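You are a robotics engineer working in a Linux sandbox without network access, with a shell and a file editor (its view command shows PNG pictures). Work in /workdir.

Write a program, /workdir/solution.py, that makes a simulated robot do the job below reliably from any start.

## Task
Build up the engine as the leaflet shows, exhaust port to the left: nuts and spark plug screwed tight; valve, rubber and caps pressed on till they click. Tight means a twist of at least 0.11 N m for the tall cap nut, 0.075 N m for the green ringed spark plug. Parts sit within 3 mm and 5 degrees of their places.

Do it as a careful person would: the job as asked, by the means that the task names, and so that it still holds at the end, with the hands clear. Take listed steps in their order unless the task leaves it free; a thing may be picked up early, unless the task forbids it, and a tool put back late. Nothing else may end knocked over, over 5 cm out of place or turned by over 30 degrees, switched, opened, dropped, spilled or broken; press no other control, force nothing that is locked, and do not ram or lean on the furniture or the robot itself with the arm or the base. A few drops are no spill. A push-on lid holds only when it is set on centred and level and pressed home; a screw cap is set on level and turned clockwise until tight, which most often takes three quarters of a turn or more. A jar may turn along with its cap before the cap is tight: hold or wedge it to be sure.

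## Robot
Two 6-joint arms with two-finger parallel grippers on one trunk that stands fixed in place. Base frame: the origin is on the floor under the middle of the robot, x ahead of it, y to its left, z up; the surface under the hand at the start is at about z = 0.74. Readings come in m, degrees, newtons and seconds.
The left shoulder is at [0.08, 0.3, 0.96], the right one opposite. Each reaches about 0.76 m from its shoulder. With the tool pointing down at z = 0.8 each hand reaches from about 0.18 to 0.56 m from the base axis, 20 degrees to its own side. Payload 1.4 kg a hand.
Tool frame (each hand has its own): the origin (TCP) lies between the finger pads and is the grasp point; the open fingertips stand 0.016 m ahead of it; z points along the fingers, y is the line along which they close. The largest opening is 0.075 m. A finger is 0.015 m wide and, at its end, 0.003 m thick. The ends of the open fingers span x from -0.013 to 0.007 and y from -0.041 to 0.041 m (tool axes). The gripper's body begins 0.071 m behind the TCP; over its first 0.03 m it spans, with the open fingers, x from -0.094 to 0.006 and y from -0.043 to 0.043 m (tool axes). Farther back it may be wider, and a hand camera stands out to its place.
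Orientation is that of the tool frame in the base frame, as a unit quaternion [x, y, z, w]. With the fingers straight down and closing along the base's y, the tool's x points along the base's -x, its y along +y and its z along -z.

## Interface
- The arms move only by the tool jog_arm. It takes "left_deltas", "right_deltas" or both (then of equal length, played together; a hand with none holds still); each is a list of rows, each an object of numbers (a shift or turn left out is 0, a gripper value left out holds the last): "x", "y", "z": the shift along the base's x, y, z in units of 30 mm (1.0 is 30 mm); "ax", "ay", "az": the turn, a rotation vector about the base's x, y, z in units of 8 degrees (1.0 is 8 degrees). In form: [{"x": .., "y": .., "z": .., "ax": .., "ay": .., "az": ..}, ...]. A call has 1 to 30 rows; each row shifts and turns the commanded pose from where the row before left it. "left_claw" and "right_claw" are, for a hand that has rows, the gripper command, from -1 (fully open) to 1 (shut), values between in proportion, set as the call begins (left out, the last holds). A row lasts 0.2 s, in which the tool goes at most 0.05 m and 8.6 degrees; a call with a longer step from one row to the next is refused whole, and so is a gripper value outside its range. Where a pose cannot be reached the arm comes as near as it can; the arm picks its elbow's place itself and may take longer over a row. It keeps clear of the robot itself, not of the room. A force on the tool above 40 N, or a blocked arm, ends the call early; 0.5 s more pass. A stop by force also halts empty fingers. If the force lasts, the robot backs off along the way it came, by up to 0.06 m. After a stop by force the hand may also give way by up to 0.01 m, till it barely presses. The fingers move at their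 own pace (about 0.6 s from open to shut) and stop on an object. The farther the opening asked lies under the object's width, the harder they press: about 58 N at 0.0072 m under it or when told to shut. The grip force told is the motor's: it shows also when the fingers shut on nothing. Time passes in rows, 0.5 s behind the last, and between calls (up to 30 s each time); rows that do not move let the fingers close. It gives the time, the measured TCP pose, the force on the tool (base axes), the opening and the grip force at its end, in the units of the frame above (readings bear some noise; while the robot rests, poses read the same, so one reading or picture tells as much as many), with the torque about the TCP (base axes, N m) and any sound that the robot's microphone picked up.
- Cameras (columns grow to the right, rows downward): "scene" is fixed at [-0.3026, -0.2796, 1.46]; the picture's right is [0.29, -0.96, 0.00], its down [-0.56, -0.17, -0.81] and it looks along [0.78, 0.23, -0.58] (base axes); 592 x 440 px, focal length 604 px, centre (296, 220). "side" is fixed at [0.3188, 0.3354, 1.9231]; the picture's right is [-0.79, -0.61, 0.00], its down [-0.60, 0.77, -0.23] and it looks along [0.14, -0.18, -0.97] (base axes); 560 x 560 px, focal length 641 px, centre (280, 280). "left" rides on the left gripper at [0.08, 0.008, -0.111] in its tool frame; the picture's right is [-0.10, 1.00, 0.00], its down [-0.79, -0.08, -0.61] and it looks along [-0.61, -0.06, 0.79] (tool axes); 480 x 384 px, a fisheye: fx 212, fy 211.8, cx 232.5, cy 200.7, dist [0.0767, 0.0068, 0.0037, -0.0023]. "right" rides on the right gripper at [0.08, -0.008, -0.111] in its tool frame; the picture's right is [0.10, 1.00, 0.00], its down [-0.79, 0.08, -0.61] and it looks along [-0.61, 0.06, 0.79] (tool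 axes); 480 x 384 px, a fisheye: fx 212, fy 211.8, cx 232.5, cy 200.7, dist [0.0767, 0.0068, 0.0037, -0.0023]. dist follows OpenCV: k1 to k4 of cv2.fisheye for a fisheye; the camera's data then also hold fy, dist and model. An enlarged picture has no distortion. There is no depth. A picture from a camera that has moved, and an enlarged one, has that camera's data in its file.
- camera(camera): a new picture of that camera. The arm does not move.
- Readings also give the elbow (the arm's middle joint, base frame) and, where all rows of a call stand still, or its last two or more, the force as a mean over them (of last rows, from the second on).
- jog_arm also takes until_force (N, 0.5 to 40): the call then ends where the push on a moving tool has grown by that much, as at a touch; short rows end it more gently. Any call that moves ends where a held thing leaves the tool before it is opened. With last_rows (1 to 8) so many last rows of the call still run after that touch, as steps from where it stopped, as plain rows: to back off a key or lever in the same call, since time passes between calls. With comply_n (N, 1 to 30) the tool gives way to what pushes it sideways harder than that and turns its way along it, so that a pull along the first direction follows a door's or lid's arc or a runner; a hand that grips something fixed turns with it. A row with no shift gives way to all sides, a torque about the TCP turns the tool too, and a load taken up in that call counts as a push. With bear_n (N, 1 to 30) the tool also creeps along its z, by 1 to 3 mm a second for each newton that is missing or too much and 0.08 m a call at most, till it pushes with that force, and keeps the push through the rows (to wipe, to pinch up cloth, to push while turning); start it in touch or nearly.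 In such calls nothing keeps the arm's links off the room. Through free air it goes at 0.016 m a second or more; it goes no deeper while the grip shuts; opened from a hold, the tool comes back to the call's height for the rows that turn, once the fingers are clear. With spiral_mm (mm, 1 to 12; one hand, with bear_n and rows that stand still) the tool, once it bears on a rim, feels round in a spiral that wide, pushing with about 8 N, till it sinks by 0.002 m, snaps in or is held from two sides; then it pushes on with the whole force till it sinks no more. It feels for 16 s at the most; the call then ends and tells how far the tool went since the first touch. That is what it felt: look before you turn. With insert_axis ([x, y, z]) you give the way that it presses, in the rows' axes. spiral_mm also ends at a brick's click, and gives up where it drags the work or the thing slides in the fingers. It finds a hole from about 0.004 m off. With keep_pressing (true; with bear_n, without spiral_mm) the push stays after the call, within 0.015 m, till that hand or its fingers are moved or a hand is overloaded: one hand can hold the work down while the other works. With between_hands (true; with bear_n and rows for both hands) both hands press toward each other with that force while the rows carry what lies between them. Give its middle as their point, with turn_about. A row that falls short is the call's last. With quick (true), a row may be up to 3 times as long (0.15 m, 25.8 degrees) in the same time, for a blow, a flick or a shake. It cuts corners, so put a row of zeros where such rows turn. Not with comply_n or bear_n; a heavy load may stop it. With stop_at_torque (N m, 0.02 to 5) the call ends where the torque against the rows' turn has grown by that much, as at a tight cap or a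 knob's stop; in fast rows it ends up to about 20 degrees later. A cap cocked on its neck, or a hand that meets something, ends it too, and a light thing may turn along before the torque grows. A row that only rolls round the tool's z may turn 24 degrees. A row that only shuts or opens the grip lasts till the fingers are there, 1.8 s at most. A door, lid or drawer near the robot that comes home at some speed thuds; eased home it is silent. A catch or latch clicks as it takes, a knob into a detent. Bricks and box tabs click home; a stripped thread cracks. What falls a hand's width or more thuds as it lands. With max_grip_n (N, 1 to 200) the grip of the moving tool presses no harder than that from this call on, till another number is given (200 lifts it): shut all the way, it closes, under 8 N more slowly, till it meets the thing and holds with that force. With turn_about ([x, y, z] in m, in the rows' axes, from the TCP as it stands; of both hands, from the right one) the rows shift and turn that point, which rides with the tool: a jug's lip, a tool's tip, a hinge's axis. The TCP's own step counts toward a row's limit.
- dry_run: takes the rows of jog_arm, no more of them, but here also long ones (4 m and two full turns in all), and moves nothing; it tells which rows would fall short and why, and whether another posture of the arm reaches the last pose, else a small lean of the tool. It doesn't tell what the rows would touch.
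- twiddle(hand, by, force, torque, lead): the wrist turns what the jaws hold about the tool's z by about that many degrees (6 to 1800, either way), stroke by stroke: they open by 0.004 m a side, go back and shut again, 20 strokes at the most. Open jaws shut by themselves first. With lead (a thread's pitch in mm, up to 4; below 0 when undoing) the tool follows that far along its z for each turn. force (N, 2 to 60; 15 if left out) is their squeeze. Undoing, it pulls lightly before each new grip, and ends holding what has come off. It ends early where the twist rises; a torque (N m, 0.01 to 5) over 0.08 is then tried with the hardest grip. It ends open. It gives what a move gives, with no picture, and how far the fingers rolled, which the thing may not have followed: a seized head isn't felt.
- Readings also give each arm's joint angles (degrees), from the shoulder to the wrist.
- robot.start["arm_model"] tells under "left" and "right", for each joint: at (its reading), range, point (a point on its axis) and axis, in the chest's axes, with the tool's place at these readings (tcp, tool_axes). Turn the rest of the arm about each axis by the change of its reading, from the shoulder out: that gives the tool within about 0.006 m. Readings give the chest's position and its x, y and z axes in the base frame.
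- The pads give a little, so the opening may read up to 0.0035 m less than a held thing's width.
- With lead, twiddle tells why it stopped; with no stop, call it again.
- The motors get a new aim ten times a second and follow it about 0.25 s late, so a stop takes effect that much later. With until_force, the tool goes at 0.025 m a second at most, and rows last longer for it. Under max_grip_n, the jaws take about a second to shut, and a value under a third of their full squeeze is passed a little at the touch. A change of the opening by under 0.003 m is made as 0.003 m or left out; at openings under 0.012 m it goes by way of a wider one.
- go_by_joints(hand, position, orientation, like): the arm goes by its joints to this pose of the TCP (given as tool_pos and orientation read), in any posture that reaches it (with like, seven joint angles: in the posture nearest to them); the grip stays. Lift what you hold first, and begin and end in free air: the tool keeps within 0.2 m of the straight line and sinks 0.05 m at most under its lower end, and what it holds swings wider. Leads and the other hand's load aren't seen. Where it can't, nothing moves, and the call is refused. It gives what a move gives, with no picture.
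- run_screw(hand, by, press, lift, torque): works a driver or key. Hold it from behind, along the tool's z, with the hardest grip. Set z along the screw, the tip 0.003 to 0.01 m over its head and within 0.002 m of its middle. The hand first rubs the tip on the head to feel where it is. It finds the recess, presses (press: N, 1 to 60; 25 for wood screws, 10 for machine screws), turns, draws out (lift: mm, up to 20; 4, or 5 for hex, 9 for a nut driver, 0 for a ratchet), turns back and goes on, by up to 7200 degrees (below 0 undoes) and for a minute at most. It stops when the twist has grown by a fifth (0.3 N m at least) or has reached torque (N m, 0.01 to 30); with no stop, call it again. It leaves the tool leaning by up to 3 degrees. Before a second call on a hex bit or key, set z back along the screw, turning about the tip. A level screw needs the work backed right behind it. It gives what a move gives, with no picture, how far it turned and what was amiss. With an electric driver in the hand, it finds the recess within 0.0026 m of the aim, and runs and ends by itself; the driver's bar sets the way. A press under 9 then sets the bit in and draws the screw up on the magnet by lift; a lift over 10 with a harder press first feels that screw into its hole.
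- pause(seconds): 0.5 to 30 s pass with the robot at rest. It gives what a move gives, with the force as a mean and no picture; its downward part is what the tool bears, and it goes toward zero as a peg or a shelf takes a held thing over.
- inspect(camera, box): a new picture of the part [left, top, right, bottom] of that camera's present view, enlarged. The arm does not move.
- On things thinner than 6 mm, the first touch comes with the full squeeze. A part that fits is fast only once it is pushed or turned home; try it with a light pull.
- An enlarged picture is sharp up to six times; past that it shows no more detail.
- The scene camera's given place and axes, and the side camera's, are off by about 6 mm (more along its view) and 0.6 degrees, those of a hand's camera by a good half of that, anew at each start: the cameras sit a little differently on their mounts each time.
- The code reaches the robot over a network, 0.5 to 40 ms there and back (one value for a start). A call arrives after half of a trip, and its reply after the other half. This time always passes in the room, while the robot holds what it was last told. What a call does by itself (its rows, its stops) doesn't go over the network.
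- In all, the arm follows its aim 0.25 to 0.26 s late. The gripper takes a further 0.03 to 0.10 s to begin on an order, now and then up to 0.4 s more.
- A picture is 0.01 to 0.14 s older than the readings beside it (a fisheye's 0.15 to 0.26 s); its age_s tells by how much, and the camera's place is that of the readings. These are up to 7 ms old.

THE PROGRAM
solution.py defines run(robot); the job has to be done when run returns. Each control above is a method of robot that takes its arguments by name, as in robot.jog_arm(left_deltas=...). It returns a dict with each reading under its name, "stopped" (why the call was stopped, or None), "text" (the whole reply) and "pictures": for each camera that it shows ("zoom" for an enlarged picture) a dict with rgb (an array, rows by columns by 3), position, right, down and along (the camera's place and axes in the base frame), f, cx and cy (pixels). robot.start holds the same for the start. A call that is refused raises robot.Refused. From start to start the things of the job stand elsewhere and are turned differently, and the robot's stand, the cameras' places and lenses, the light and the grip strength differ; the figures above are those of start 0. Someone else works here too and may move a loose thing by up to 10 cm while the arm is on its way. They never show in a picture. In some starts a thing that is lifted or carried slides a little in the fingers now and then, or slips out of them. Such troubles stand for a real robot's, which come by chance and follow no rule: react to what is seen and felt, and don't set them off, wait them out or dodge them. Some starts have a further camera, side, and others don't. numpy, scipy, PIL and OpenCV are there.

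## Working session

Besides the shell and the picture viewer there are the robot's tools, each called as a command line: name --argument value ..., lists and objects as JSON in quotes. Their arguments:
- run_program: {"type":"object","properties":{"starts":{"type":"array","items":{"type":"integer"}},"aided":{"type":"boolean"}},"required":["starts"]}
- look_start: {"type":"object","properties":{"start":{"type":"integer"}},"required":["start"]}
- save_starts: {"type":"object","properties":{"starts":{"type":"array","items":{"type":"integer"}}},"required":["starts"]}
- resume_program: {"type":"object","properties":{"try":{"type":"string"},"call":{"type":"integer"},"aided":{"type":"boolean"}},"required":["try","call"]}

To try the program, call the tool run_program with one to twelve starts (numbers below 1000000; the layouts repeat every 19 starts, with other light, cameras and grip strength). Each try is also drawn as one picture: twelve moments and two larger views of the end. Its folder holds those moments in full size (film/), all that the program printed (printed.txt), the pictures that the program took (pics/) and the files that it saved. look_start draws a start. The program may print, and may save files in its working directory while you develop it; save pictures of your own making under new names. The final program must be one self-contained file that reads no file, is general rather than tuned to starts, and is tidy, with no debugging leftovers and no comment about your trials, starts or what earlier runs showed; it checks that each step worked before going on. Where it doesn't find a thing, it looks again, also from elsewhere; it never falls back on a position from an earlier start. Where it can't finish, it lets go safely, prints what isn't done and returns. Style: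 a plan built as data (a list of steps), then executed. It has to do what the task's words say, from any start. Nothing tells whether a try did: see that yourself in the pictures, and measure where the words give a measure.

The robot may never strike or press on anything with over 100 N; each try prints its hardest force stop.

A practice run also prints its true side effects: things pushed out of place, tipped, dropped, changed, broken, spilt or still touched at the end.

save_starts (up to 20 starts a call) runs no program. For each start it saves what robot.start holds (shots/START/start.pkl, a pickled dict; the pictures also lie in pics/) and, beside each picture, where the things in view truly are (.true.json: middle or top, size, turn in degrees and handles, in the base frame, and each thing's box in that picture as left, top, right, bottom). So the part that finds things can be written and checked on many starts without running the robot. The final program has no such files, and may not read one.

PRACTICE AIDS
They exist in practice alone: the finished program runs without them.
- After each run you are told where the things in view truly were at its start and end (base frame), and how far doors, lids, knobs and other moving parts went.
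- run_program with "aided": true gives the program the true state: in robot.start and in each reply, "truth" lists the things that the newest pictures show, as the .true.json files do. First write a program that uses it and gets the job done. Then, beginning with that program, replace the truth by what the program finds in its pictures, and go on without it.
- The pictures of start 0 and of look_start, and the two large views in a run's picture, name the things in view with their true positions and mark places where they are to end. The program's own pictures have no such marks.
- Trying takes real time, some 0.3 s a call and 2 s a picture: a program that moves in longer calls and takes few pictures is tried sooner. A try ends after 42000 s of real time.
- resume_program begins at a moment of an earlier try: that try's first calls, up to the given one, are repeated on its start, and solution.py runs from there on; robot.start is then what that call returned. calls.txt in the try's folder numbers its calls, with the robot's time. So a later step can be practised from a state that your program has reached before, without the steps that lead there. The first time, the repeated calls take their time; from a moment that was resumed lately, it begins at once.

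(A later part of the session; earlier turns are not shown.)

```bash
cd /workdir; cat src/a_geometry.py src/b_shapes.py
```

```text
import itertools
import math

import cv2
import numpy as np
from scipy.spatial import ConvexHull
from scipy.spatial.transform import Rotation

cv2.setNumThreads(1)

MM = 1e-3
DEG = math.pi / 180
TABLE = 0.74
X, Y, Z = np.eye(3)


class Trouble(Exception):
    """A step did not come out as it should."""


# ---------------------------------------------------------------- geometry

def unit(v):
    return v / np.maximum(np.linalg.norm(v, axis=-1, keepdims=True), 1e-12)


def norm(v):
    return float(np.linalg.norm(v))


def wrap(angle, period=2 * math.pi):
    return (angle + period / 2) % period - period / 2


def rot(vector):
    return cv2.Rodrigues(np.asarray(vector, float))[0]


def rotvec(matrix):
    return Rotation.from_matrix(matrix).as_rotvec()


def pose(position=(0, 0, 0), matrix=None):
    T = np.eye(4)
    T[:3, 3] = position
    if matrix is not None:
        T[:3, :3] = matrix
    return T


def turn(axis, angle):
    return pose(matrix=rot(np.asarray(axis, float) * angle))


def inv(T):
    return pose(-T[:3, :3].T @ T[:3, 3], T[:3, :3].T)


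def apply(T, points):
    return np.asarray(points, float) @ T[:3, :3].T + T[:3, 3]


def shifted(T, by):
    return pose(T[:3, 3] + by, T[:3, :3])


def about(point, matrix):
    """The motion that turns everything round a point."""
    return pose(point - matrix @ point, matrix)


def nudge(T, step):
    """T moved by a shift and a turn given in its own axes."""
    return T @ pose(step[:3], rot(step[3:]))


def between(A, B):
    """The step, in A's axes, that nudges A to B."""
    D = inv(A) @ B
    return np.r_[D[:3, 3], rotvec(D[:3, :3])]


def gap(A, B):
    """The shift and the turn from A to B, in base axes."""
    return np.r_[B[:3, 3] - A[:3, 3], rotvec(B[:3, :3] @ A[:3, :3].T)]


def blend(A, B, share):
    step = gap(A, B) * share
    return pose(A[:3, 3] + step[:3], rot(step[3:]) @ A[:3, :3])


def swing(a, b):
    """The least turn that takes direction a to direction b."""
    axis = np.cross(a, b)
    return rot(unit(axis) * math.atan2(norm(axis), float(np.dot(a, b))))


def angle(a, b):
    return math.atan2(norm(np.cross(a, b)), float(np.dot(a, b)))


def heading(v):
    return math.atan2(v[1], v[0])


def compass(yaw):
    return np.array([math.cos(yaw), math.sin(yaw), 0.0])


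def polygon(radius, corners, phase=0.0):
    a = phase + np.arange(corners) * 2 * math.pi / corners
    return radius * np.c_[np.cos(a), np.sin(a)]


def rounded(width, depth, radius, steps=4):
    """The outline of a rectangle with round corners."""
    points = []
    for k, (sx, sy) in enumerate([(1, 1), (-1, 1), (-1, -1), (1, -1)]):
        a = (k + np.linspace(0, 1, steps + 1 if radius else 1)) * math.pi / 2
        points.append(np.c_[sx * (width / 2 - radius) + radius * np.cos(a),
                            sy * (depth / 2 - radius) + radius * np.sin(a)])
    return np.vstack(points)


def level(outline, z):
    return np.c_[outline, np.full(len(outline), float(z))]


def at(x=0.0, y=0.0, z=0.0, axis=Z):
    """A place in a shape (mm), with its z along the given axis."""
    return pose((x, y, z), swing(Z, np.asarray(axis, float)))


HERE = at()


class Shape:
    """A rigid thing, drawn in mm: its sharp edges, its round flanks and convex solids with colours."""

    def __init__(self, spacing):
        self.spacing = spacing
        self.edge_list, self.flank_list, self.hulls, self.colours = [], [], [], []
        self.bore = 0.0

    def count(self, length, least=1):
        return max(least, round(length / self.spacing))

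    def line(self, a, b, place=HERE):
        a, b = apply(place, [a, b])
        n = self.count(norm(b - a))
        share = (np.arange(n)[:, None] + 0.5) / n
        self.edge_list.append(np.c_[(a + share * (b - a)) * MM, np.tile(unit(b - a), (n, 1))])

    def loop(self, outline, z, place=HERE):
        points = level(outline, z)
        for a, b in zip(points, np.roll(points, -1, 0)):
            self.line(a, b, place)

    def ring(self, radius, z, place=HERE):
        circle = polygon(1.0, self.count(2 * math.pi * radius, 12), 0.1)
        along = level(circle @ [[0, 1], [-1, 0]], 0) @ place[:3, :3].T
        self.edge_list.append(np.c_[apply(place, level(circle * radius, z)) * MM, along])

    def flank(self, low, high, place=HERE):
        """The outline of a cone between two (radius, z) pairs; it depends on the viewpoint."""
        n = self.count(abs(high[1] - low[1]))
        share = (np.arange(n) + 0.5) / n
        radius, z = (low[k] + share * (high[k] - low[k]) for k in (0, 1))
        slope = (high[0] - low[0]) / (high[1] - low[1])
        self.flank_list.append(np.c_[apply(place, np.outer(z, Z)) * MM, np.tile(place[:3, 2], (n, 1)),
                                     radius * MM, np.full(n, slope)])

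    def solid(self, points, colour, place=HERE):
        self.hulls.append(apply(place, points) * MM)
        self.colours.append(colour)

    def box(self, low, high, colour, place=HERE):
        self.solid(list(itertools.product(*zip(low, high))), colour, place)

    def lathe(self, profile, colour, place=HERE, rings=None):
        """A convex turned piece through (radius, z) pairs."""
        for k, (radius, z) in enumerate(profile):
            if rings is None or k in rings:
                self.ring(radius, z, place)
        for low, high in zip(profile, profile[1:]):
            if abs(high[1] - low[1]) > 2.2:
                self.flank(low, high, place)
        self.solid(np.vstack([level(polygon(r, 16), z) for r, z in profile]), colour, place)

    def prism(self, outline, low, high, colour, place=HERE, loops=(0, 1), uprights=True):
        for k in loops:
            self.loop(outline, (low, high)[k], place)
        if uprights:
            for x, y in outline:
                self.line((x, y, low), (x, y, high), place)
        self.solid(np.vstack([level(outline, low), level(outline, high)]), colour, place)

    def slab(self, width, depth, radius, low, high, colour, place=HERE, loops=(0, 1)):
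        """A block with round upright corners."""
        self.prism(rounded(width, depth, radius), low, high, colour, place, loops, uprights=False)
        if high - low > 4:
            for x, y in rounded(width - 2 * radius, depth - 2 * radius, 0):
                self.flank((radius, low), (radius, high), place @ at(x, y))

    def finish(self):
        self.edges = np.vstack(self.edge_list + [np.zeros((0, 6))])
        self.flanks = np.vstack(self.flank_list + [np.zeros((0, 8))])
        faces = []
        for points in self.hulls:
            planes = ConvexHull(points).equations
            faces.append(planes[np.unique(planes.round(4) + 0.0, axis=0, return_index=True)[1]])
        self.planes = np.vstack(faces).astype(np.float32)
        self.first = np.cumsum([0] + [len(f) for f in faces[:-1]])
        self.corners = np.vstack(self.hulls)
        self.low, self.high = self.corners.min(0), self.corners.max(0)
        self.middle = (self.low + self.high) / 2
        skin = np.vstack([self.corners, self.edges[:, :3]])
        skin = skin[np.unique(np.round(skin / self.spacing / (3 * MM)), axis=0, return_index=True)[1]]
        self.skin = np.c_[skin, np.zeros(len(skin))]
        self.radius = float(np.linalg.norm(self.corners - self.middle, axis=1).max())
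        return self

    def outline(self, eye):
        """Points and directions of all edges that may show from the eye, and which of them exist."""
        centre, axis = self.flanks[:, :3], self.flanks[:, 3:6]
        radius, slope = self.flanks[:, 6:7], self.flanks[:, 7:8]
        up = np.sum((eye - centre) * axis, 1, keepdims=True)
        out = eye - centre - up * axis
        far = np.linalg.norm(out, axis=1, keepdims=True) + 1e-9
        cosine = (radius + slope * up) / far
        exists = np.abs(cosine[:, 0]) < 0.97
        sine = np.sqrt(1 - np.minimum(cosine ** 2, 1))
        radial = [cosine * out / far + sign * sine * np.cross(axis, out / far) for sign in (1, -1)]
        points = np.vstack([self.edges[:, :3]] + [centre + radius * r for r in radial])
        along = np.vstack([self.edges[:, 3:]] + [unit(axis + slope * r) for r in radial])
        return points, along, np.r_[np.ones(len(self.edges), bool), exists, exists]

    def entry(self, eye, points, grow):
        """For each ray from the eye to a point and each solid: the share of the way at which it enters."""
        start = self.planes[:, :3] @ eye.astype(np.float32) + self.planes[:, 3] - np.float32(grow)
        rate = self.planes[:, :3] @ (points - eye).T.astype(np.float32)
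        rate[np.abs(rate) < 1e-9] = 1e-9
        share = -start[:, None] / rate
        enter = np.maximum.reduceat(np.where(rate < 0, share, np.float32(0)), self.first)
        leave = np.minimum.reduceat(np.where(rate > 0, share, np.float32(1e9)), self.first)
        return np.where(enter < leave, enter, np.inf)

    def hides(self, eye, points, grow):
        way = points - eye
        share = np.clip(way @ (self.middle - eye) / np.sum(way * way, 1), 0, 1)
        near = np.linalg.norm(eye + share[:, None] * way - self.middle, axis=1) < self.radius + 2 * max(grow, 0)
        hidden = np.zeros(len(points), bool)
        if near.any():
            hidden[near] = self.entry(eye, points[near], grow).min(0) < 1
        return hidden

    def distance(self, points):
        """About how far each point is outside the shape; below zero inside it."""
        heights = self.planes[:, :3] @ points.T.astype(np.float32) + self.planes[:, 3:]
        outside = np.maximum.reduceat(heights, self.first).min(0)
        return np.maximum(outside, self.bore * MM - np.hypot(*points[:, :2].T)) if self.bore else outside

    def gap(self, points, radii):
        """The least gap to a set of balls; gaps over 4 cm are only rough."""
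        far = np.linalg.norm(points - np.clip(points, self.low, self.high), axis=1) - radii
        near = far < 0.04
        if near.any():
            far[near] = np.maximum(self.distance(points[near]) - radii[near], np.where(far[near] > 0, far[near], -1))
        return float(far.min())


# ---------------------------------------------------------------- the things (mm)

STUDS = [(29, 29), (-29, -29), (29, -29), (-29, 29)]
DECK, STUD_TOP = 92.0, 184.2


def engine_shape():
    s = Shape(2.5)
    s.prism(rounded(269.5, 149.3, 0), 0, 5.6, "red", at(55.1))
    for x, y in itertools.product((-69, 179.2), (-64, 64)):
        s.prism(polygon(5.5, 6), 5.6, 10.1, "grey", at(x, y), loops=(1,), uprights=False)
    s.slab(86.2, 86.2, 12, 84, DECK, "grey", loops=(1,))
    s.box((-39, -39, 10), (39, 39, 84), "grey")
    s.ring(26.6, DECK)
    for x, y in STUDS:
        s.lathe([(3.2, DECK), (3.2, 167.7)], "black", at(x, y), rings=(1,))
        s.lathe([(3.35, 167.7), (3.35, STUD_TOP)], "grey", at(x, y), rings=(1,))
    for x, y in STUDS[:2]:
        s.ring(5.65, DECK, at(x, y))
    s.lathe([(21.1, 96), (21.1, 130.5), (19.6, 132.2)], "grey", rings=(1, 2))
    for z in (128, 126.4, 124.4, 122.7):
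        s.ring(21.1, z)
    s.slab(48, 52.1, 6, 72, 86.2, "grey", at(86), loops=())
    s.loop(rounded(48, 52.1, 6), 88, at(86))
    s.loop(rounded(28.4, 36.5, 0), 88, at(86))
    s.loop(rounded(26.8, 34.8, 0), 87, at(86))
    s.lathe([(13.45, 78), (13.45, 86.2)], "grey", at(140, -12), rings=())
    s.ring(13.45, 88, at(140, -12))
    s.ring(8.15, 87.7, at(140, -12))
    s.lathe([(34.3, -32.3), (34.3, 32.3)], "grey", at(124.1, 0, 45.7, Y))
    s.lathe([(34.9, 43.4), (34.9, 51.9), (29, 58)], "black", at(0, 0, 42.9, -Y))
    s.solid(np.vstack([level(polygon(22, 12), z) for z in (32, 50)]), "black", at(124.1, 0, 45.7, -Y))
    s.box((0, -31, 10), (130, 31, 72), "grey")
    s.box((-40, -39, 10), (100, -31, 62), "grey")
    for x in (-57.8, 173.9):
        s.lathe([(10.4, -19), (10.4, 19)], "grey", at(x, 0, 22.1, Y), rings=())
        for side in (-1, 1):
            s.box((x - 12, side * 20, 6), (x + 12, side * 30, 34), "red")
    return s.finish()


def stud_tips_shape():
    s = Shape(0.8)
    for x, y in STUDS:
        s.lathe([(3.35, 170), (3.35, STUD_TOP)], "grey", at(x, y), rings=(1,))
    return s.finish()


def hexagon(across):
    return polygon(across / math.sqrt(3), 6)


def oil_cap_shape():
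    s = Shape(1.0)
    s.lathe([(6.8, 0), (8, 1.2), (8, 10.2)], "yellow")
    s.ring(8.05, 6.3)
    s.ring(8.05, 3.7)
    s.lathe([(13, 10.2), (13, 22.2), (11, 24.2)], "yellow")
    return s.finish()


def valve_shape():
    s = Shape(1.5)
    tip, neck = level(rounded(4, 32, 0), 0), level(rounded(26, 34, 0), 22)
    s.solid(np.vstack([tip, neck, neck + 4 * Z]), "black")
    s.loop(tip[:, :2], 0)
    for low, high in zip(tip, neck):
        s.line(low, high)
    s.slab(44, 48, 6, 26, 34, "grey")
    s.lathe([(13, 34), (13, 43), (12, 44)], "grey")
    s.ring(8.9, 44)
    return s.finish()


def rubber_shape():
    s = Shape(1.2)
    s.lathe([(18, 0), (18, 29), (17, 30)], "black")
    s.lathe([(18.35, 18), (18.35, 25.2)], "grey")
    s.ring(13.3, 30)
    s.ring(14, 0)
    return s.finish()


def dowel_shape():
    s = Shape(0.8)
    s.lathe([(4.3, 0), (5, 0.5), (5, 15.5), (4.3, 16)], "grey")
    s.ring(3.65, 0)
    s.ring(3.65, 16)
    return s.finish()


def gasket_shape(width, bore, hole, colour):
    s = Shape(2.0)
    s.slab(width, width, 12, 0, 1.5, colour)
    for z in (0, 1.5):
        s.ring(bore, z)
        for x, y in STUDS:
            s.ring(hole, z, at(x, y))
    s.bore = bore
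    return s.finish()


def barrel_shape():
    s = Shape(2.5)
    s.lathe([(25.5, 0), (25.5, 10)], "black", rings=(0,))
    for z in np.linspace(10, 71, 7):
        s.slab(94, 94, 12, z, z + 3, "black")
    s.slab(76, 76, 12, 10, 73, "black", loops=())
    s.prism(rounded(76, 76, 12), 73, 74.1, "grey", loops=(1,), uprights=False)
    s.ring(21.2, 74.1)
    for x, y in STUDS:
        s.ring(5.25, 74.1, at(x, y))
    s.lathe([(15, 38), (15, 68)], "grey", at(0, 0, 38, -X), rings=(1,))
    s.ring(11.4, 68, at(0, 0, 38, -X))
    s.bore = 21.2
    return s.finish()


def head_shape():
    s = Shape(2.0)
    s.slab(94, 94, 12, 0, 12, "grey")
    s.ring(7.6, 12)
    for x, y in STUDS:
        s.ring(4.4, 12, at(x, y))
    sideways = pose(matrix=np.c_[Y, Z, X])
    for side in (1, -1):
        for x, end, top in ((15.1, 46, 14.7), (43, 40, 12.9)):
            outline = np.array([(-end, 12), (end, 12), (end, 18.7), (top, 32), (-top, 32), (-end, 18.7)])
            s.prism(outline, side * x - 1.5, side * x + 1.5, "grey", sideways)
        s.prism(np.array([(17, 12), (46, 12), (46, 18.7), (17, 30.6)]) * [side, 1], -1.5, 1.5, "grey", sideways)
    return s.finish()


def washer_shape():
    s = Shape(0.8)
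    s.lathe([(8, 0), (8, 2.5)], "yellow")
    s.ring(3.9, 0)
    s.ring(3.9, 2.5)
    return s.finish()


def nut_shape():
    s = Shape(0.8)
    s.prism(hexagon(13), 0, 24.8, "grey")
    s.solid(np.vstack([level(hexagon(13), 24.8), level(hexagon(11), 26)]), "grey")
    s.loop(hexagon(11), 26)
    s.ring(4.4, 0)
    return s.finish()


def plug_shape():
    s = Shape(1.0)
    s.lathe([(5.5, 0), (6.8, 1), (6.8, 12)], "black", rings=(0, 2))
    s.lathe([(10, 12), (10, 20)], "grey")
    s.prism(hexagon(20.6), 20, 29.2, "grey")
    s.lathe([(6, 29.2), (6, 60.4), (5, 61.9)], "grey")
    s.lathe([(3, 61.9), (3, 69.3)], "grey")
    for z in (33.9, 35, 36.4, 37.5):
        s.ring(6.05, z)
    return s.finish()


def plug_cap_shape():
    s = Shape(1.0)
    s.lathe([(10.5, 0), (10.5, 36), (7, 46)], "red", rings=(0, 2))
    s.ring(7.8, 0)
    return s.finish()


WASHER_RIBS = [(x, -27) for x in (-75, -25, 25, 75)]
PEGS = [(x, 15) for x in (-75, -25, 25, 75)] + [(-120, 0), (120, 0)]


def board_shape():
    s = Shape(2.5)
    s.prism(rounded(279.5, 99.5, 0), 0, 8, "wood")
    for x, y in PEGS:
        s.lathe([(3, 8), (3, 14)], "wood", at(x, y))
    for x, y in WASHER_RIBS:
        s.prism(rounded(6, 24, 0), 8, 15, "wood", at(x, y))
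    return s.finish()


def rack_shape():
    s = Shape(2.5)
    s.prism(rounded(220, 60, 0), 0, 4, "wood")
    for y in (-18, 18):
        s.prism(rounded(220, 8, 0), 4, 14, "wood", at(0, y))
    return s.finish()


def block_shape():
    s = Shape(3.0)
    s.prism(rounded(140, 140, 0), 0, 28, "wood")
    s.loop(rounded(27.8, 35.8, 0), 28, at(0, 35))
    s.ring(7.45, 28, at(-45, -35))
    s.ring(8.45, 28, at(45, -35))
    return s.finish()


def leaflet_shape():
    s = Shape(6.0)
    face = pose((0, 0, 6.5), rot(X * 60 * DEG)) @ at(0, 150)
    s.prism(rounded(420, 300, 0), -3, 0, "paper", face, loops=(1,), uprights=False)
    s.box((-210, 0, 0), (210, 170, 5), "paper")
    return s.finish()


# Along a finger: z, the x of its sloping edge, and the y of its inner and outer faces.
FINGER = np.array([(16, -5.5, -0.1, 2.8), (-10.8, -29.7, 0.7, 7.5), (-28, -45.5, 1.8, 14.7), (-40, -62, 2.6, 19.7),
                   (-46, -77, 3.0, 22.2), (-50, -96, 3.0, 24), (-59, -96, 3.0, 25)])
FINGER_EDGE = 5.5


def finger_shape(side):
    s = Shape(2.0)
    cuts = np.array([[(FINGER_EDGE, side * outer, z), (FINGER_EDGE, side * inner, z), (x, side * inner, z),
                      (x, side * min(outer, 15), z)] for z, x, inner, outer in FINGER])
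    for k in range(len(cuts) - 1):
        s.solid(np.vstack(cuts[k:k + 2]), "black")
        for a, b in zip(cuts[k, :3], cuts[k + 1, :3]):
            if k < 3:
                s.line(a, b)
    s.line(cuts[0, 0], cuts[0, 1])
    s.line(cuts[0, 1], cuts[0, 2])
    s.box((-96, -side * 30, -68), (6, side * 25, -59), "black")
    return s.finish()


def palm_shape():
    s = Shape(3.0)
    s.box((-95, -44, -86), (6, 44, -66), "black")
    s.solid(np.vstack([level(polygon(32, 12), z) for z in (-86, -200)]), "black", at(-43.5))
    return s.finish()


def camera_shape():
    s = Shape(3.0)
    s.box((-20, -12, -132), (100, 12, -112), "black")
    return s.finish()


def finger_balls():
    """Balls (x, y, z, radius) that cover the finger on the +y side; they are finest at the tip."""
    balls = []
    for z in (16, 13, 10, 6, 2, -3, -9, -16, -24, -33, -42, -50, -60):
        far, inner, outer = (np.interp(-z, -FINGER[:, 0], FINGER[:, k]) for k in (1, 2, 3))
        radius = min((outer - inner) / 2, (16 - z) / 8)
        for x in np.linspace(FINGER_EDGE - radius, far + radius, 2 + round((FINGER_EDGE - far) / (4 + 2 * radius))):
            balls += [(x, y, z, radius) for y in {round(inner + radius, 1), round(outer - radius, 1)}]
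    return np.array(balls) * MM


FINGER_BALLS = finger_balls()
PALM_BALLS = np.array([(x, y, -74, 14) for x in (-84, -64, -44, -24, -4) for y in (-32, -11, 11, 32)]
                      + [(-43.5, 0, z, 32) for z in (-100, -125, -150, -175)] + [(-80, 0, -95, 18)]
                      + [(x, 0, -124, 10) for x in (0, 18, 36, 54, 70)] + [(88, 0, -121, 21)]) * MM
FINGERS, PALM, CAMERA = {side: finger_shape(side) for side in (1, -1)}, palm_shape(), camera_shape()
```

```bash
cd /workdir; cat src/c_vision.py src/d_linkage.py
```

```text
# ---------------------------------------------------------------- fitting shapes to pictures

class Frame:
    """A pose within a parent frame, with what is known of it before a fit."""

    fuzz = 0.05  # by how many pixels its outline may seem too large or too small

    def __init__(self, T, parent=None, shape=None):
        self.T, self.parent, self.shape = T.copy(), parent, shape
        self.prior, self.info, self.spread = self.T, np.zeros((6, 6)), np.zeros((6, 6))

    def world(self):
        return self.T if self.parent is None else self.parent.world() @ self.T

    def chain(self):
        return [self] + ([] if self.parent is None else self.parent.chain())

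    def doubt(self, shift, turn_by, axes=None):
        """Take the pose as known to these standard deviations, along its own axes or the given ones."""
        sigma = np.r_[np.broadcast_to(shift, 3), np.broadcast_to(turn_by, 3)]
        R = np.eye(3) if axes is None else axes.T @ self.world()[:3, :3]
        both = np.kron(np.eye(2), R)
        self.prior, self.info = self.T.copy(), both.T @ np.diag(sigma ** -2.0) @ both
        return self


class View:
    """A pinhole picture, taken from a frame whose axes are right, down and along."""

    def __init__(self, picture, frame):
        self.rgb, self.frame = picture["rgb"], frame
        self.f, self.centre = float(picture["f"]), np.array([picture["cx"], picture["cy"]]) - 0.5
        self.size = np.array(self.rgb.shape[1::-1])
        self.soft = cv2.GaussianBlur(self.rgb.astype(np.float32), (0, 0), 0.7)
        self.maps, self.covers = {}, []

    def eye(self):
        return self.frame.world()[:3, 3]

    def project(self, points):
        p = apply(inv(self.frame.world()), points)
        return p[..., :2] / np.maximum(p[..., 2:], 1e-3) * self.f + self.centre

    def inside(self, pixels, border=3):
        return np.all((pixels >= border) & (pixels < self.size - 1 - border), axis=-1)

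    def ray(self, pixels):
        flat = (np.asarray(pixels, float) - self.centre) / self.f
        return unit(np.concatenate([flat, np.ones_like(flat[..., :1])], -1)) @ self.frame.world()[:3, :3].T

    def on_level(self, pixels, z):
        ray = self.ray(pixels)
        return self.eye() + ray * (z - self.eye()[2]) / np.minimum(ray[..., 2:], -1e-3)

    def pixel_size(self, point):
        return float(apply(inv(self.frame.world()), point)[2]) / self.f

    def normals(self, points, along):
        """Pixels of edge points, the normals there, and how squarely each edge is seen."""
        pixels = self.project(points)
        step = self.project(points + along * 1e-4) - pixels
        square = np.linalg.norm(np.cross(unit(points - self.eye()), along), axis=1)
        return pixels, unit(step) @ np.array([[0.0, 1], [-1, 0]]), square

    def steps(self, pixels, normals, reach):
        """The offsets and strengths of colour steps along each normal."""
        offsets = np.arange(-reach - 2, reach + 3, dtype=np.float32)
        profile = 0
        for side in (-1.2, 0, 1.2):
            centre = pixels + side * normals[:, ::-1] * [1, -1]
            grid = (centre[:, None] + offsets[None, :, None] * normals[:, None]).astype(np.float32)
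            profile = profile + cv2.remap(self.soft, grid, None, cv2.INTER_LINEAR,
                                          borderMode=cv2.BORDER_REPLICATE) / 3
        change = np.linalg.norm(profile[:, 2:] - profile[:, :-2], axis=2)
        before, peak, after = change[:, :-2], change[:, 1:-1], change[:, 2:]
        is_peak = (peak > before) & (peak >= after)
        exact = offsets[2:-2] + 0.5 * (after - before) / np.maximum(2 * peak - before - after, 1e-3) * is_peak
        contrast = np.maximum(peak - 2.5, 0) / (profile[:, 2:-2].mean(2) + 40)
        strength = is_peak * contrast / (contrast + 0.06)
        best = np.argsort(-strength, axis=1)[:, :6]
        return np.take_along_axis(exact, best, 1), np.take_along_axis(strength, best, 1)

    def edge_maps(self, shrink):
        """How strongly an edge of each of eight directions lies at or next to each pixel."""
        if shrink not in self.maps:
            small = cv2.resize(self.soft, None, fx=1 / shrink, fy=1 / shrink, interpolation=cv2.INTER_AREA)
            gx, gy = (cv2.Sobel(small, cv2.CV_32F, k, 1 - k) / 4 for k in (1, 0))
            xx, xy, yy = (np.einsum("ijk,ijk->ij", a, b) for a, b in ((gx, gx), (gx, gy), (gy, gy)))
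            contrast = np.maximum(np.sqrt(xx + yy) - 3, 0) / (small.mean(2) + 40)
            strength = contrast / (contrast + 0.1) / (xx + yy + 1e-3) ** 3
            maps = []
            for c, s in polygon(1.0, 16)[:8].astype(np.float32):
                response = strength * (c * c * xx + 2 * c * s * xy + s * s * yy) ** 3
                maps.append(cv2.GaussianBlur(response, (0, 0), 0.7))
            self.maps[shrink] = maps
        return self.maps[shrink]


def unhidden(eye, points, covers, owner=None):
    """Which of the points the covering bodies leave in sight."""
    seen = np.ones(len(points), bool)
    for body in covers:
        if not seen.any():
            break
        back = inv(body.world())
        grow = -0.25 * MM if body is owner else getattr(body, "halo", -0.25 * MM)
        seen[seen] = ~body.shape.hides(apply(back, eye), apply(back, points[seen]), grow)
    return seen


def visible(view, body, covers, most, border=4):
    """The edge points of a body that a view shows: their numbers, points and directions in its frame."""
    T = body.world()
    points, along, exists = body.shape.outline(apply(inv(T), view.eye()))
    pixels, _, square = view.normals(apply(T, points), along @ T[:3, :3].T)
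    keep = np.flatnonzero(exists & view.inside(pixels, border) & (square > 0.3))
    keep = keep[thinned(len(keep), 3 * most)]
    covers = [body] + [c for c in dict.fromkeys(view.covers + list(covers)) if c is not body]
    keep = keep[unhidden(view.eye(), apply(T, points[keep]), covers, body)]
    keep = keep[thinned(len(keep), most)]
    return keep, points[keep], along[keep]


def thinned(count, most):
    return np.sort(np.argsort(np.arange(count) * 0.618034 % 1)[:most])


class Trace:
    """The edges of one body in one view, with the colour steps found near them."""

    def __init__(self, view, body, covers, reach, most):
        self.view, self.body = view, body
        self.numbers, self.points, along = visible(view, body, covers, most)
        T = body.world()
        self.pixels, self.normals, _ = view.normals(apply(T, self.points), along @ T[:3, :3].T)
        self.offsets = self.strengths = np.zeros((0, 1))
        self.swell, self.outward = 0.0, np.zeros(0)
        if len(self.points):
            self.offsets, self.strengths = view.steps(self.pixels, self.normals, reach)
            spokes = self.pixels - self.pixels.mean(0)
            self.outward = np.sum(spokes * self.normals, 1) / (np.linalg.norm(spokes, axis=1).mean() + 1)

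    def match(self, sigma):
        """The distance from each edge point to its likeliest step, and the belief in that step."""
        moved = np.sum((self.view.project(apply(self.body.world(), self.points)) - self.pixels) * self.normals, 1)
        errors = self.offsets - (moved + self.swell * self.outward)[:, None]
        belief = self.strengths * np.exp(-0.5 * (errors / sigma) ** 2)
        best = belief.argmax(1)[:, None]
        return np.take_along_axis(errors, best, 1)[:, 0], np.take_along_axis(belief, best, 1)[:, 0]

    def pull(self):
        """The world points, and how a shift of each moves its pixel along the normal."""
        world = apply(self.body.world(), self.points)
        camera = self.view.frame.world()
        p = apply(inv(camera), world)
        slope = np.c_[self.normals, -np.sum(self.normals * p[:, :2], 1) / p[:, 2]] * self.view.f / p[:, 2:]
        return world, slope @ camera[:3, :3].T

    def jacobian(self, free):
        world, slope = self.pull()
        J = np.zeros((len(world), 6 * len(free)))
        for k, frame in enumerate(free):
            sign = (frame in self.body.chain()) - (frame in self.view.frame.chain())
            if sign:
                T = frame.world()
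                J[:, 6 * k:6 * k + 6] = sign * np.c_[slope @ T[:3, :3], np.cross(world - T[:3, 3], slope) @ T[:3, :3]]
        return J


def fit(pairs, free, covers=(), reach=8, most=350):
    """Move the free frames till each (view, body) pair's edges lie on colour steps.

    Gives for each pair the share of its edge points that found a step, and how many there were."""
    size = 6 * len(free)
    for span, sigmas in ((reach, np.geomspace(max(reach * 0.6, 1.6), 1.6, 6)), (4, (1.5, 1.2, 1.0, 0.8, 0.8))):
        traces = [Trace(view, body, covers, span, most) for view, body in pairs]
        for sigma in sigmas:
            total = np.diag(np.r_[np.zeros(size), [trace.body.fuzz ** -2 for trace in traces]])
            push = -total @ np.r_[np.zeros(size), [trace.swell for trace in traces]]
            for trace, column in zip(traces, np.eye(len(traces))):
                if len(trace.points):
                    errors, belief = trace.match(sigma)
                    weight = belief / (belief + 0.25) / max(sigma, 1.0) ** 2 / (1 + len(errors) / 150)
                    J = np.hstack([trace.jacobian(free), np.outer(trace.outward, column)])
                    total += J.T @ (J * weight[:, None])
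                    push += J.T @ (weight * errors)
            for k, frame in enumerate(free):
                own = slice(6 * k, 6 * k + 6)
                total[own, own] += frame.info
                push[own] -= frame.info @ between(frame.prior, frame.T)
            step = np.linalg.solve(total, push)
            for k, frame in enumerate(free):
                frame.T = nudge(frame.T, step[6 * k:6 * k + 6])
            for trace, change in zip(traces, step[size:]):
                trace.swell += change
    spread = np.linalg.inv(total)
    for k, frame in enumerate(free):
        frame.spread = spread[6 * k:6 * k + 6, 6 * k:6 * k + 6]
    return [(float(np.mean(np.minimum(t.match(1.2)[1] / 0.5, 1))) if len(t.points) else 0.0, len(t.points))
            for t in traces]


def gather(layers, pixels, reach):
    """The mean of each pixel's layer round that pixel, for every shift up to reach."""
    total = np.zeros((2 * reach + 1,) * 2, np.float32)
    for layer, (u, v) in zip(layers, np.round(pixels).astype(int).tolist()):
        top, left = max(v - reach, 0), max(u - reach, 0)
        patch = layer[top:max(v + reach + 1, 0), left:max(u + reach + 1, 0)]
        top, left = top - v + reach, left - u + reach
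        total[top:top + patch.shape[0], left:left + patch.shape[1]] += patch
    return total / max(len(pixels), 1)


def edge_scores(view, pixels, normals, shrink, reach):
    maps = view.edge_maps(shrink)
    direction = np.round(np.arctan2(normals[:, 1], normals[:, 0]) * 8 / math.pi).astype(int) % 8
    return gather([maps[d] for d in direction], (pixels + 0.5) / shrink - 0.5, reach)


def best_shift(scores, shrink):
    v, u = np.unravel_index(scores.argmax(), scores.shape)
    return float(scores[v, u]), (np.array([u, v]) - len(scores) // 2) * float(shrink)


def guesses(view, body, covers, motions, reach, shrink, keep=1, most=160):
    """Try world motions of a body, each with every small shift in the picture; the best, with their scores."""
    found, T = [], body.world()
    _, points, along = visible(view, body, covers, most, border=-reach * shrink // 2)
    if len(points) < 8:
        return [(0.0, np.eye(4))]
    for motion in motions:
        world = apply(motion @ T, points)
        pixels, normals, _ = view.normals(world, along @ (motion @ T)[:3, :3].T)
        score, shift = best_shift(edge_scores(view, pixels, normals, shrink, reach), shrink)
        middle = pixels.mean(0)
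        found.append((score, about(view.eye(), swing(view.ray(middle), view.ray(middle + shift))) @ motion))
    return sorted(found, key=lambda item: -item[0])[:keep]


def move_frame(frame, motion):
    """Move a frame by a motion given in base axes."""
    frame.T = frame.T @ inv(frame.world()) @ motion @ frame.world()


# ---------------------------------------------------------------- an arm's joints

JOINTS = [0, 1, 3, 4, 5, 6]
DOWN = np.diag([-1.0, 1.0, -1.0])
MASSES = np.array([0, 1.47, 0.98, 0.47, 0.4, 0.9])
OFFSET, SAG, PLAY, BASE, MOUNT = (slice(k, k + 6) for k in range(0, 30, 6))
USUAL_ERRORS = np.r_[np.zeros(6), np.array([0, 0.04, 0.1, 0.25, 0.4, 0]) * DEG,
                     np.array([-0.16, -0.06, -0.05, -0.1, -0.15, -0.1]) * DEG, np.zeros(12)]
ERROR_SPREAD = np.r_[np.full(6, 2.5 * DEG), np.array([0.01, 0.05, 0.1, 0.25, 0.3, 0.1]) * DEG,
                     np.full(6, 0.1 * DEG), np.full(3, 2 * MM), 0.7 * DEG, 1.2 * DEG, 0.01 * DEG,
                     np.full(3, 0.4 * MM), np.full(3, 0.15 * DEG)]


def turns(axis, angles):
    """The matrices that turn about one of the three axes."""
    R = np.zeros(np.shape(angles) + (3, 3))
    i, j = (axis + 1) % 3, (axis + 2) % 3
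    R[..., axis, axis] = 1
    R[..., i, i] = R[..., j, j] = np.cos(angles)
    R[..., j, i] = np.sin(angles)
    R[..., i, j] = -R[..., j, i]
    return R


class Linkage:
    """The geometry of one arm, and the errors of its joint readings as learnt from pictures."""

    def __init__(self, start, side):
        model = start["arm_model"][side]
        rest = np.radians(model["at"])[JOINTS]
        points, axes = np.array(model["point"])[JOINTS], unit(np.array(model["axis"])[JOINTS])
        wrist = points[4] + axes[4] * np.dot(points[5] - points[4], axes[4])
        steps = np.diff(np.vstack([points[:4], wrist]), axis=0)
        self.bars = (steps[:, 2] + 1j * (steps @ np.cross(axes[1], Z))) * np.exp(-1j * np.r_[0, np.cumsum(rest[1:4])])
        self.foot = points[0] + start["chest position"]
        self.tip = np.array(model["tool_axes"]) @ (model["tcp"] - wrist)
        self.limits = np.radians(model["range"])[JOINTS]
        self.limits[0] = -100 * DEG, 100 * DEG
        self.errors, self.spread = USUAL_ERRORS.copy(), np.diag(ERROR_SPREAD ** 2)
        own = self.solve(pose(np.add(model["tcp"], start["chest position"]), np.array(model["tool_axes"]).T))[0]
        self.signs = np.sign(np.sum(self.links(own)[1] * axes, 1))
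        self.zeros = np.round((own - self.signs * rest) / math.pi) * math.pi

    def angles(self, told, position):
        """The joint angles from their rounded readings, refined by the tool's position."""
        q = self.zeros + self.signs * np.radians(told)[JOINTS]
        points, axes, T = self.links(q)
        J = np.cross(axes, T[:3, 3] - points).T
        return q + J.T @ np.linalg.solve(J @ J.T + 0.1 ** 2 * np.eye(3), position - T[:3, 3])

    def links(self, angles):
        """For joint angles (one set or many): a point on each axis, the axes, and the tool's pose."""
        pitch = np.cumsum(angles[..., 1:4], -1)
        flat = self.bars[0] + np.cumsum(self.bars[1:] * np.exp(1j * pitch), -1)
        flat = np.concatenate([0 * flat[..., :1], 0 * flat[..., :1] + self.bars[0], flat, flat[..., -1:]], -1)
        plane = turns(2, angles[..., 0])
        points = self.foot + flat.imag[..., None] * plane[..., None, :, 0] + flat.real[..., None] * Z
        fork = plane @ turns(1, pitch[..., 2] - math.pi)
        T = np.zeros(angles.shape[:-1] + (4, 4))
        T[..., :3, :3] = fork @ turns(0, math.pi / 2 - angles[..., 4]) @ DOWN @ turns(2, angles[..., 5])
        T[..., :3, 3], T[..., 3, 3] = points[..., 5, :] + T[..., :3, :3] @ self.tip, 1
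        across = plane[..., 1]
        return points, np.stack([plane[..., 2], across, across, across, -fork[..., 0], T[..., :3, 2]], -2), T

    def solve(self, T):
        """The joint angles for tool poses, and by what angle they keep clear of their limits."""
        wrist = T[..., :3, 3] - T[..., :3, :3] @ self.tip - self.foot
        swivel = np.arctan2(wrist[..., 1], wrist[..., 0])
        R = turns(2, -swivel) @ T[..., :3, :3]
        pitch = np.arctan2(-R[..., 0, 2], -R[..., 2, 2]) + math.pi
        rest = wrist[..., 2] + 1j * np.hypot(wrist[..., 0], wrist[..., 1]) - self.bars[0]
        rest = rest - self.bars[3] * np.exp(1j * pitch)
        upper, fore = np.abs(self.bars[1:3])
        cosine = (np.abs(rest) ** 2 - upper ** 2 - fore ** 2) / (2 * upper * fore)
        bend = np.arccos(np.clip(cosine, -1, 1))
        elbow = bend - np.angle(self.bars[2] / self.bars[1])
        shoulder = np.angle(rest / (self.bars[1] + self.bars[2] * np.exp(1j * elbow)))
        angles = np.stack([swivel, shoulder, elbow, wrap(pitch - shoulder - elbow),
                           np.arccos(np.clip(R[..., 1, 2], -1, 1)), np.arctan2(R[..., 1, 0], R[..., 1, 1])], -1)
        room = np.minimum(angles - self.limits[:, 0], self.limits[:, 1] - angles).min(-1)
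        return angles, np.minimum(room, bend - 12 * DEG - np.maximum(np.abs(cosine) - 1, 0))

    def weight(self, angles):
        """The torque of the arm's weight about each joint."""
        points, axes, T = self.links(angles)
        ends = np.concatenate([points[..., 1:, :], (T @ [-0.04, 0, -0.04, 1])[..., None, :3]], -2)
        outer = np.cumsum(MASSES[::-1])[::-1, None]
        moments = np.cumsum((MASSES[:, None] * (points + ends) / 2)[..., ::-1, :], -2)[..., ::-1, :] - outer * points
        return 9.8 * (axes[..., 1] * moments[..., 0] - axes[..., 0] * moments[..., 1])

    def base(self):
        return shifted(about(self.foot, rot(self.errors[BASE][3:])), self.errors[BASE][:3])

    def slip(self, q, slack=0.0):
        """True joint angles less their readings; slack (-1 to 1) is where each motor stands within its play."""
        return self.errors[OFFSET] + self.errors[SAG] * self.weight(q) + self.errors[PLAY] * slack

    def true(self, q, slack=0.0):
        """The links where they truly are at the given readings."""
        points, axes, T = self.links(q + self.slip(q, slack))
        base = self.base()
        return apply(base, points), axes @ base[:3, :3].T, base @ T

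    def readings(self, T):
        """The readings at which the tool truly has these poses, and the room left to the limits."""
        angles, room = self.solve(inv(self.base()) @ T)
        q = angles - self.slip(angles - self.errors[OFFSET])
        return q, np.minimum(room, np.minimum(q - self.limits[:, 0], self.limits[:, 1] - q).min(-1))

    def jacobian(self, q, point=None):
        points, axes, T = self.true(q)
        return np.c_[np.cross(axes, (T[:3, 3] if point is None else point) - points), axes].T

    def influence(self, q, slack):
        """The tool's true pose, and how each error nudges it."""
        T = self.true(q, slack)[2]
        back = np.kron(np.eye(2), T[:3, :3].T)
        J = back @ self.jacobian(q)
        base = np.eye(6)
        base[:3, 3:] = np.cross(np.eye(3), T[:3, 3] - self.foot).T
        return T, np.hstack([J, J * self.weight(q), J * slack, back @ base, np.eye(6)])


def calibrate(sightings, engine, engine_free):
    """Fit the arms' errors, and the engine's place, to hand poses that were seen relative to the engine."""
    linkages = list(dict.fromkeys(s[0] for s in sightings))
    size = len(ERROR_SPREAD)
    sigma = np.r_[np.array([0.05, 0.05, 0.2]) * (1 if engine_free else 1e-7), np.tile(ERROR_SPREAD, len(linkages))]
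    roughness = np.diag(np.r_[np.full(3, 0.5 * MM), np.full(3, 0.1 * DEG)] ** 2)
    for round_number in range(4):
        total = np.diag(sigma ** -2.0)
        push = total @ np.concatenate([np.zeros(3)] + [USUAL_ERRORS - k.errors for k in linkages])
        for linkage, q, slack, seen, spread in sightings:
            T, influence = linkage.influence(q, slack)
            J = np.zeros((6, len(sigma)))
            first = 3 + size * linkages.index(linkage)
            J[:, first:first + size] = influence
            J[:3, :3] = -T[:3, :3].T @ np.c_[X, Y, np.cross(Z, T[:3, 3] - engine.T[:3, 3])]
            J[3:, 2] = -T[2, :3]
            error = between(nudge(T, linkage.errors[MOUNT]), engine.T @ seen)
            weight = np.linalg.inv(spread + roughness)
            if round_number:
                weight /= 1 + error @ weight @ error / 30
            total += J.T @ weight @ J
            push += J.T @ weight @ error
        spread = np.linalg.inv(total * np.outer(sigma, sigma)) * np.outer(sigma, sigma)
        step = spread @ push
        engine.T = pose(engine.T[:3, 3] + [step[0], step[1], 0], rot(Z * step[2]) @ engine.T[:3, :3])
        for k, linkage in enumerate(linkages):
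            own = slice(3 + size * k, 3 + size * (k + 1))
            linkage.errors, linkage.spread = linkage.errors + step[own], spread[own, own]
```

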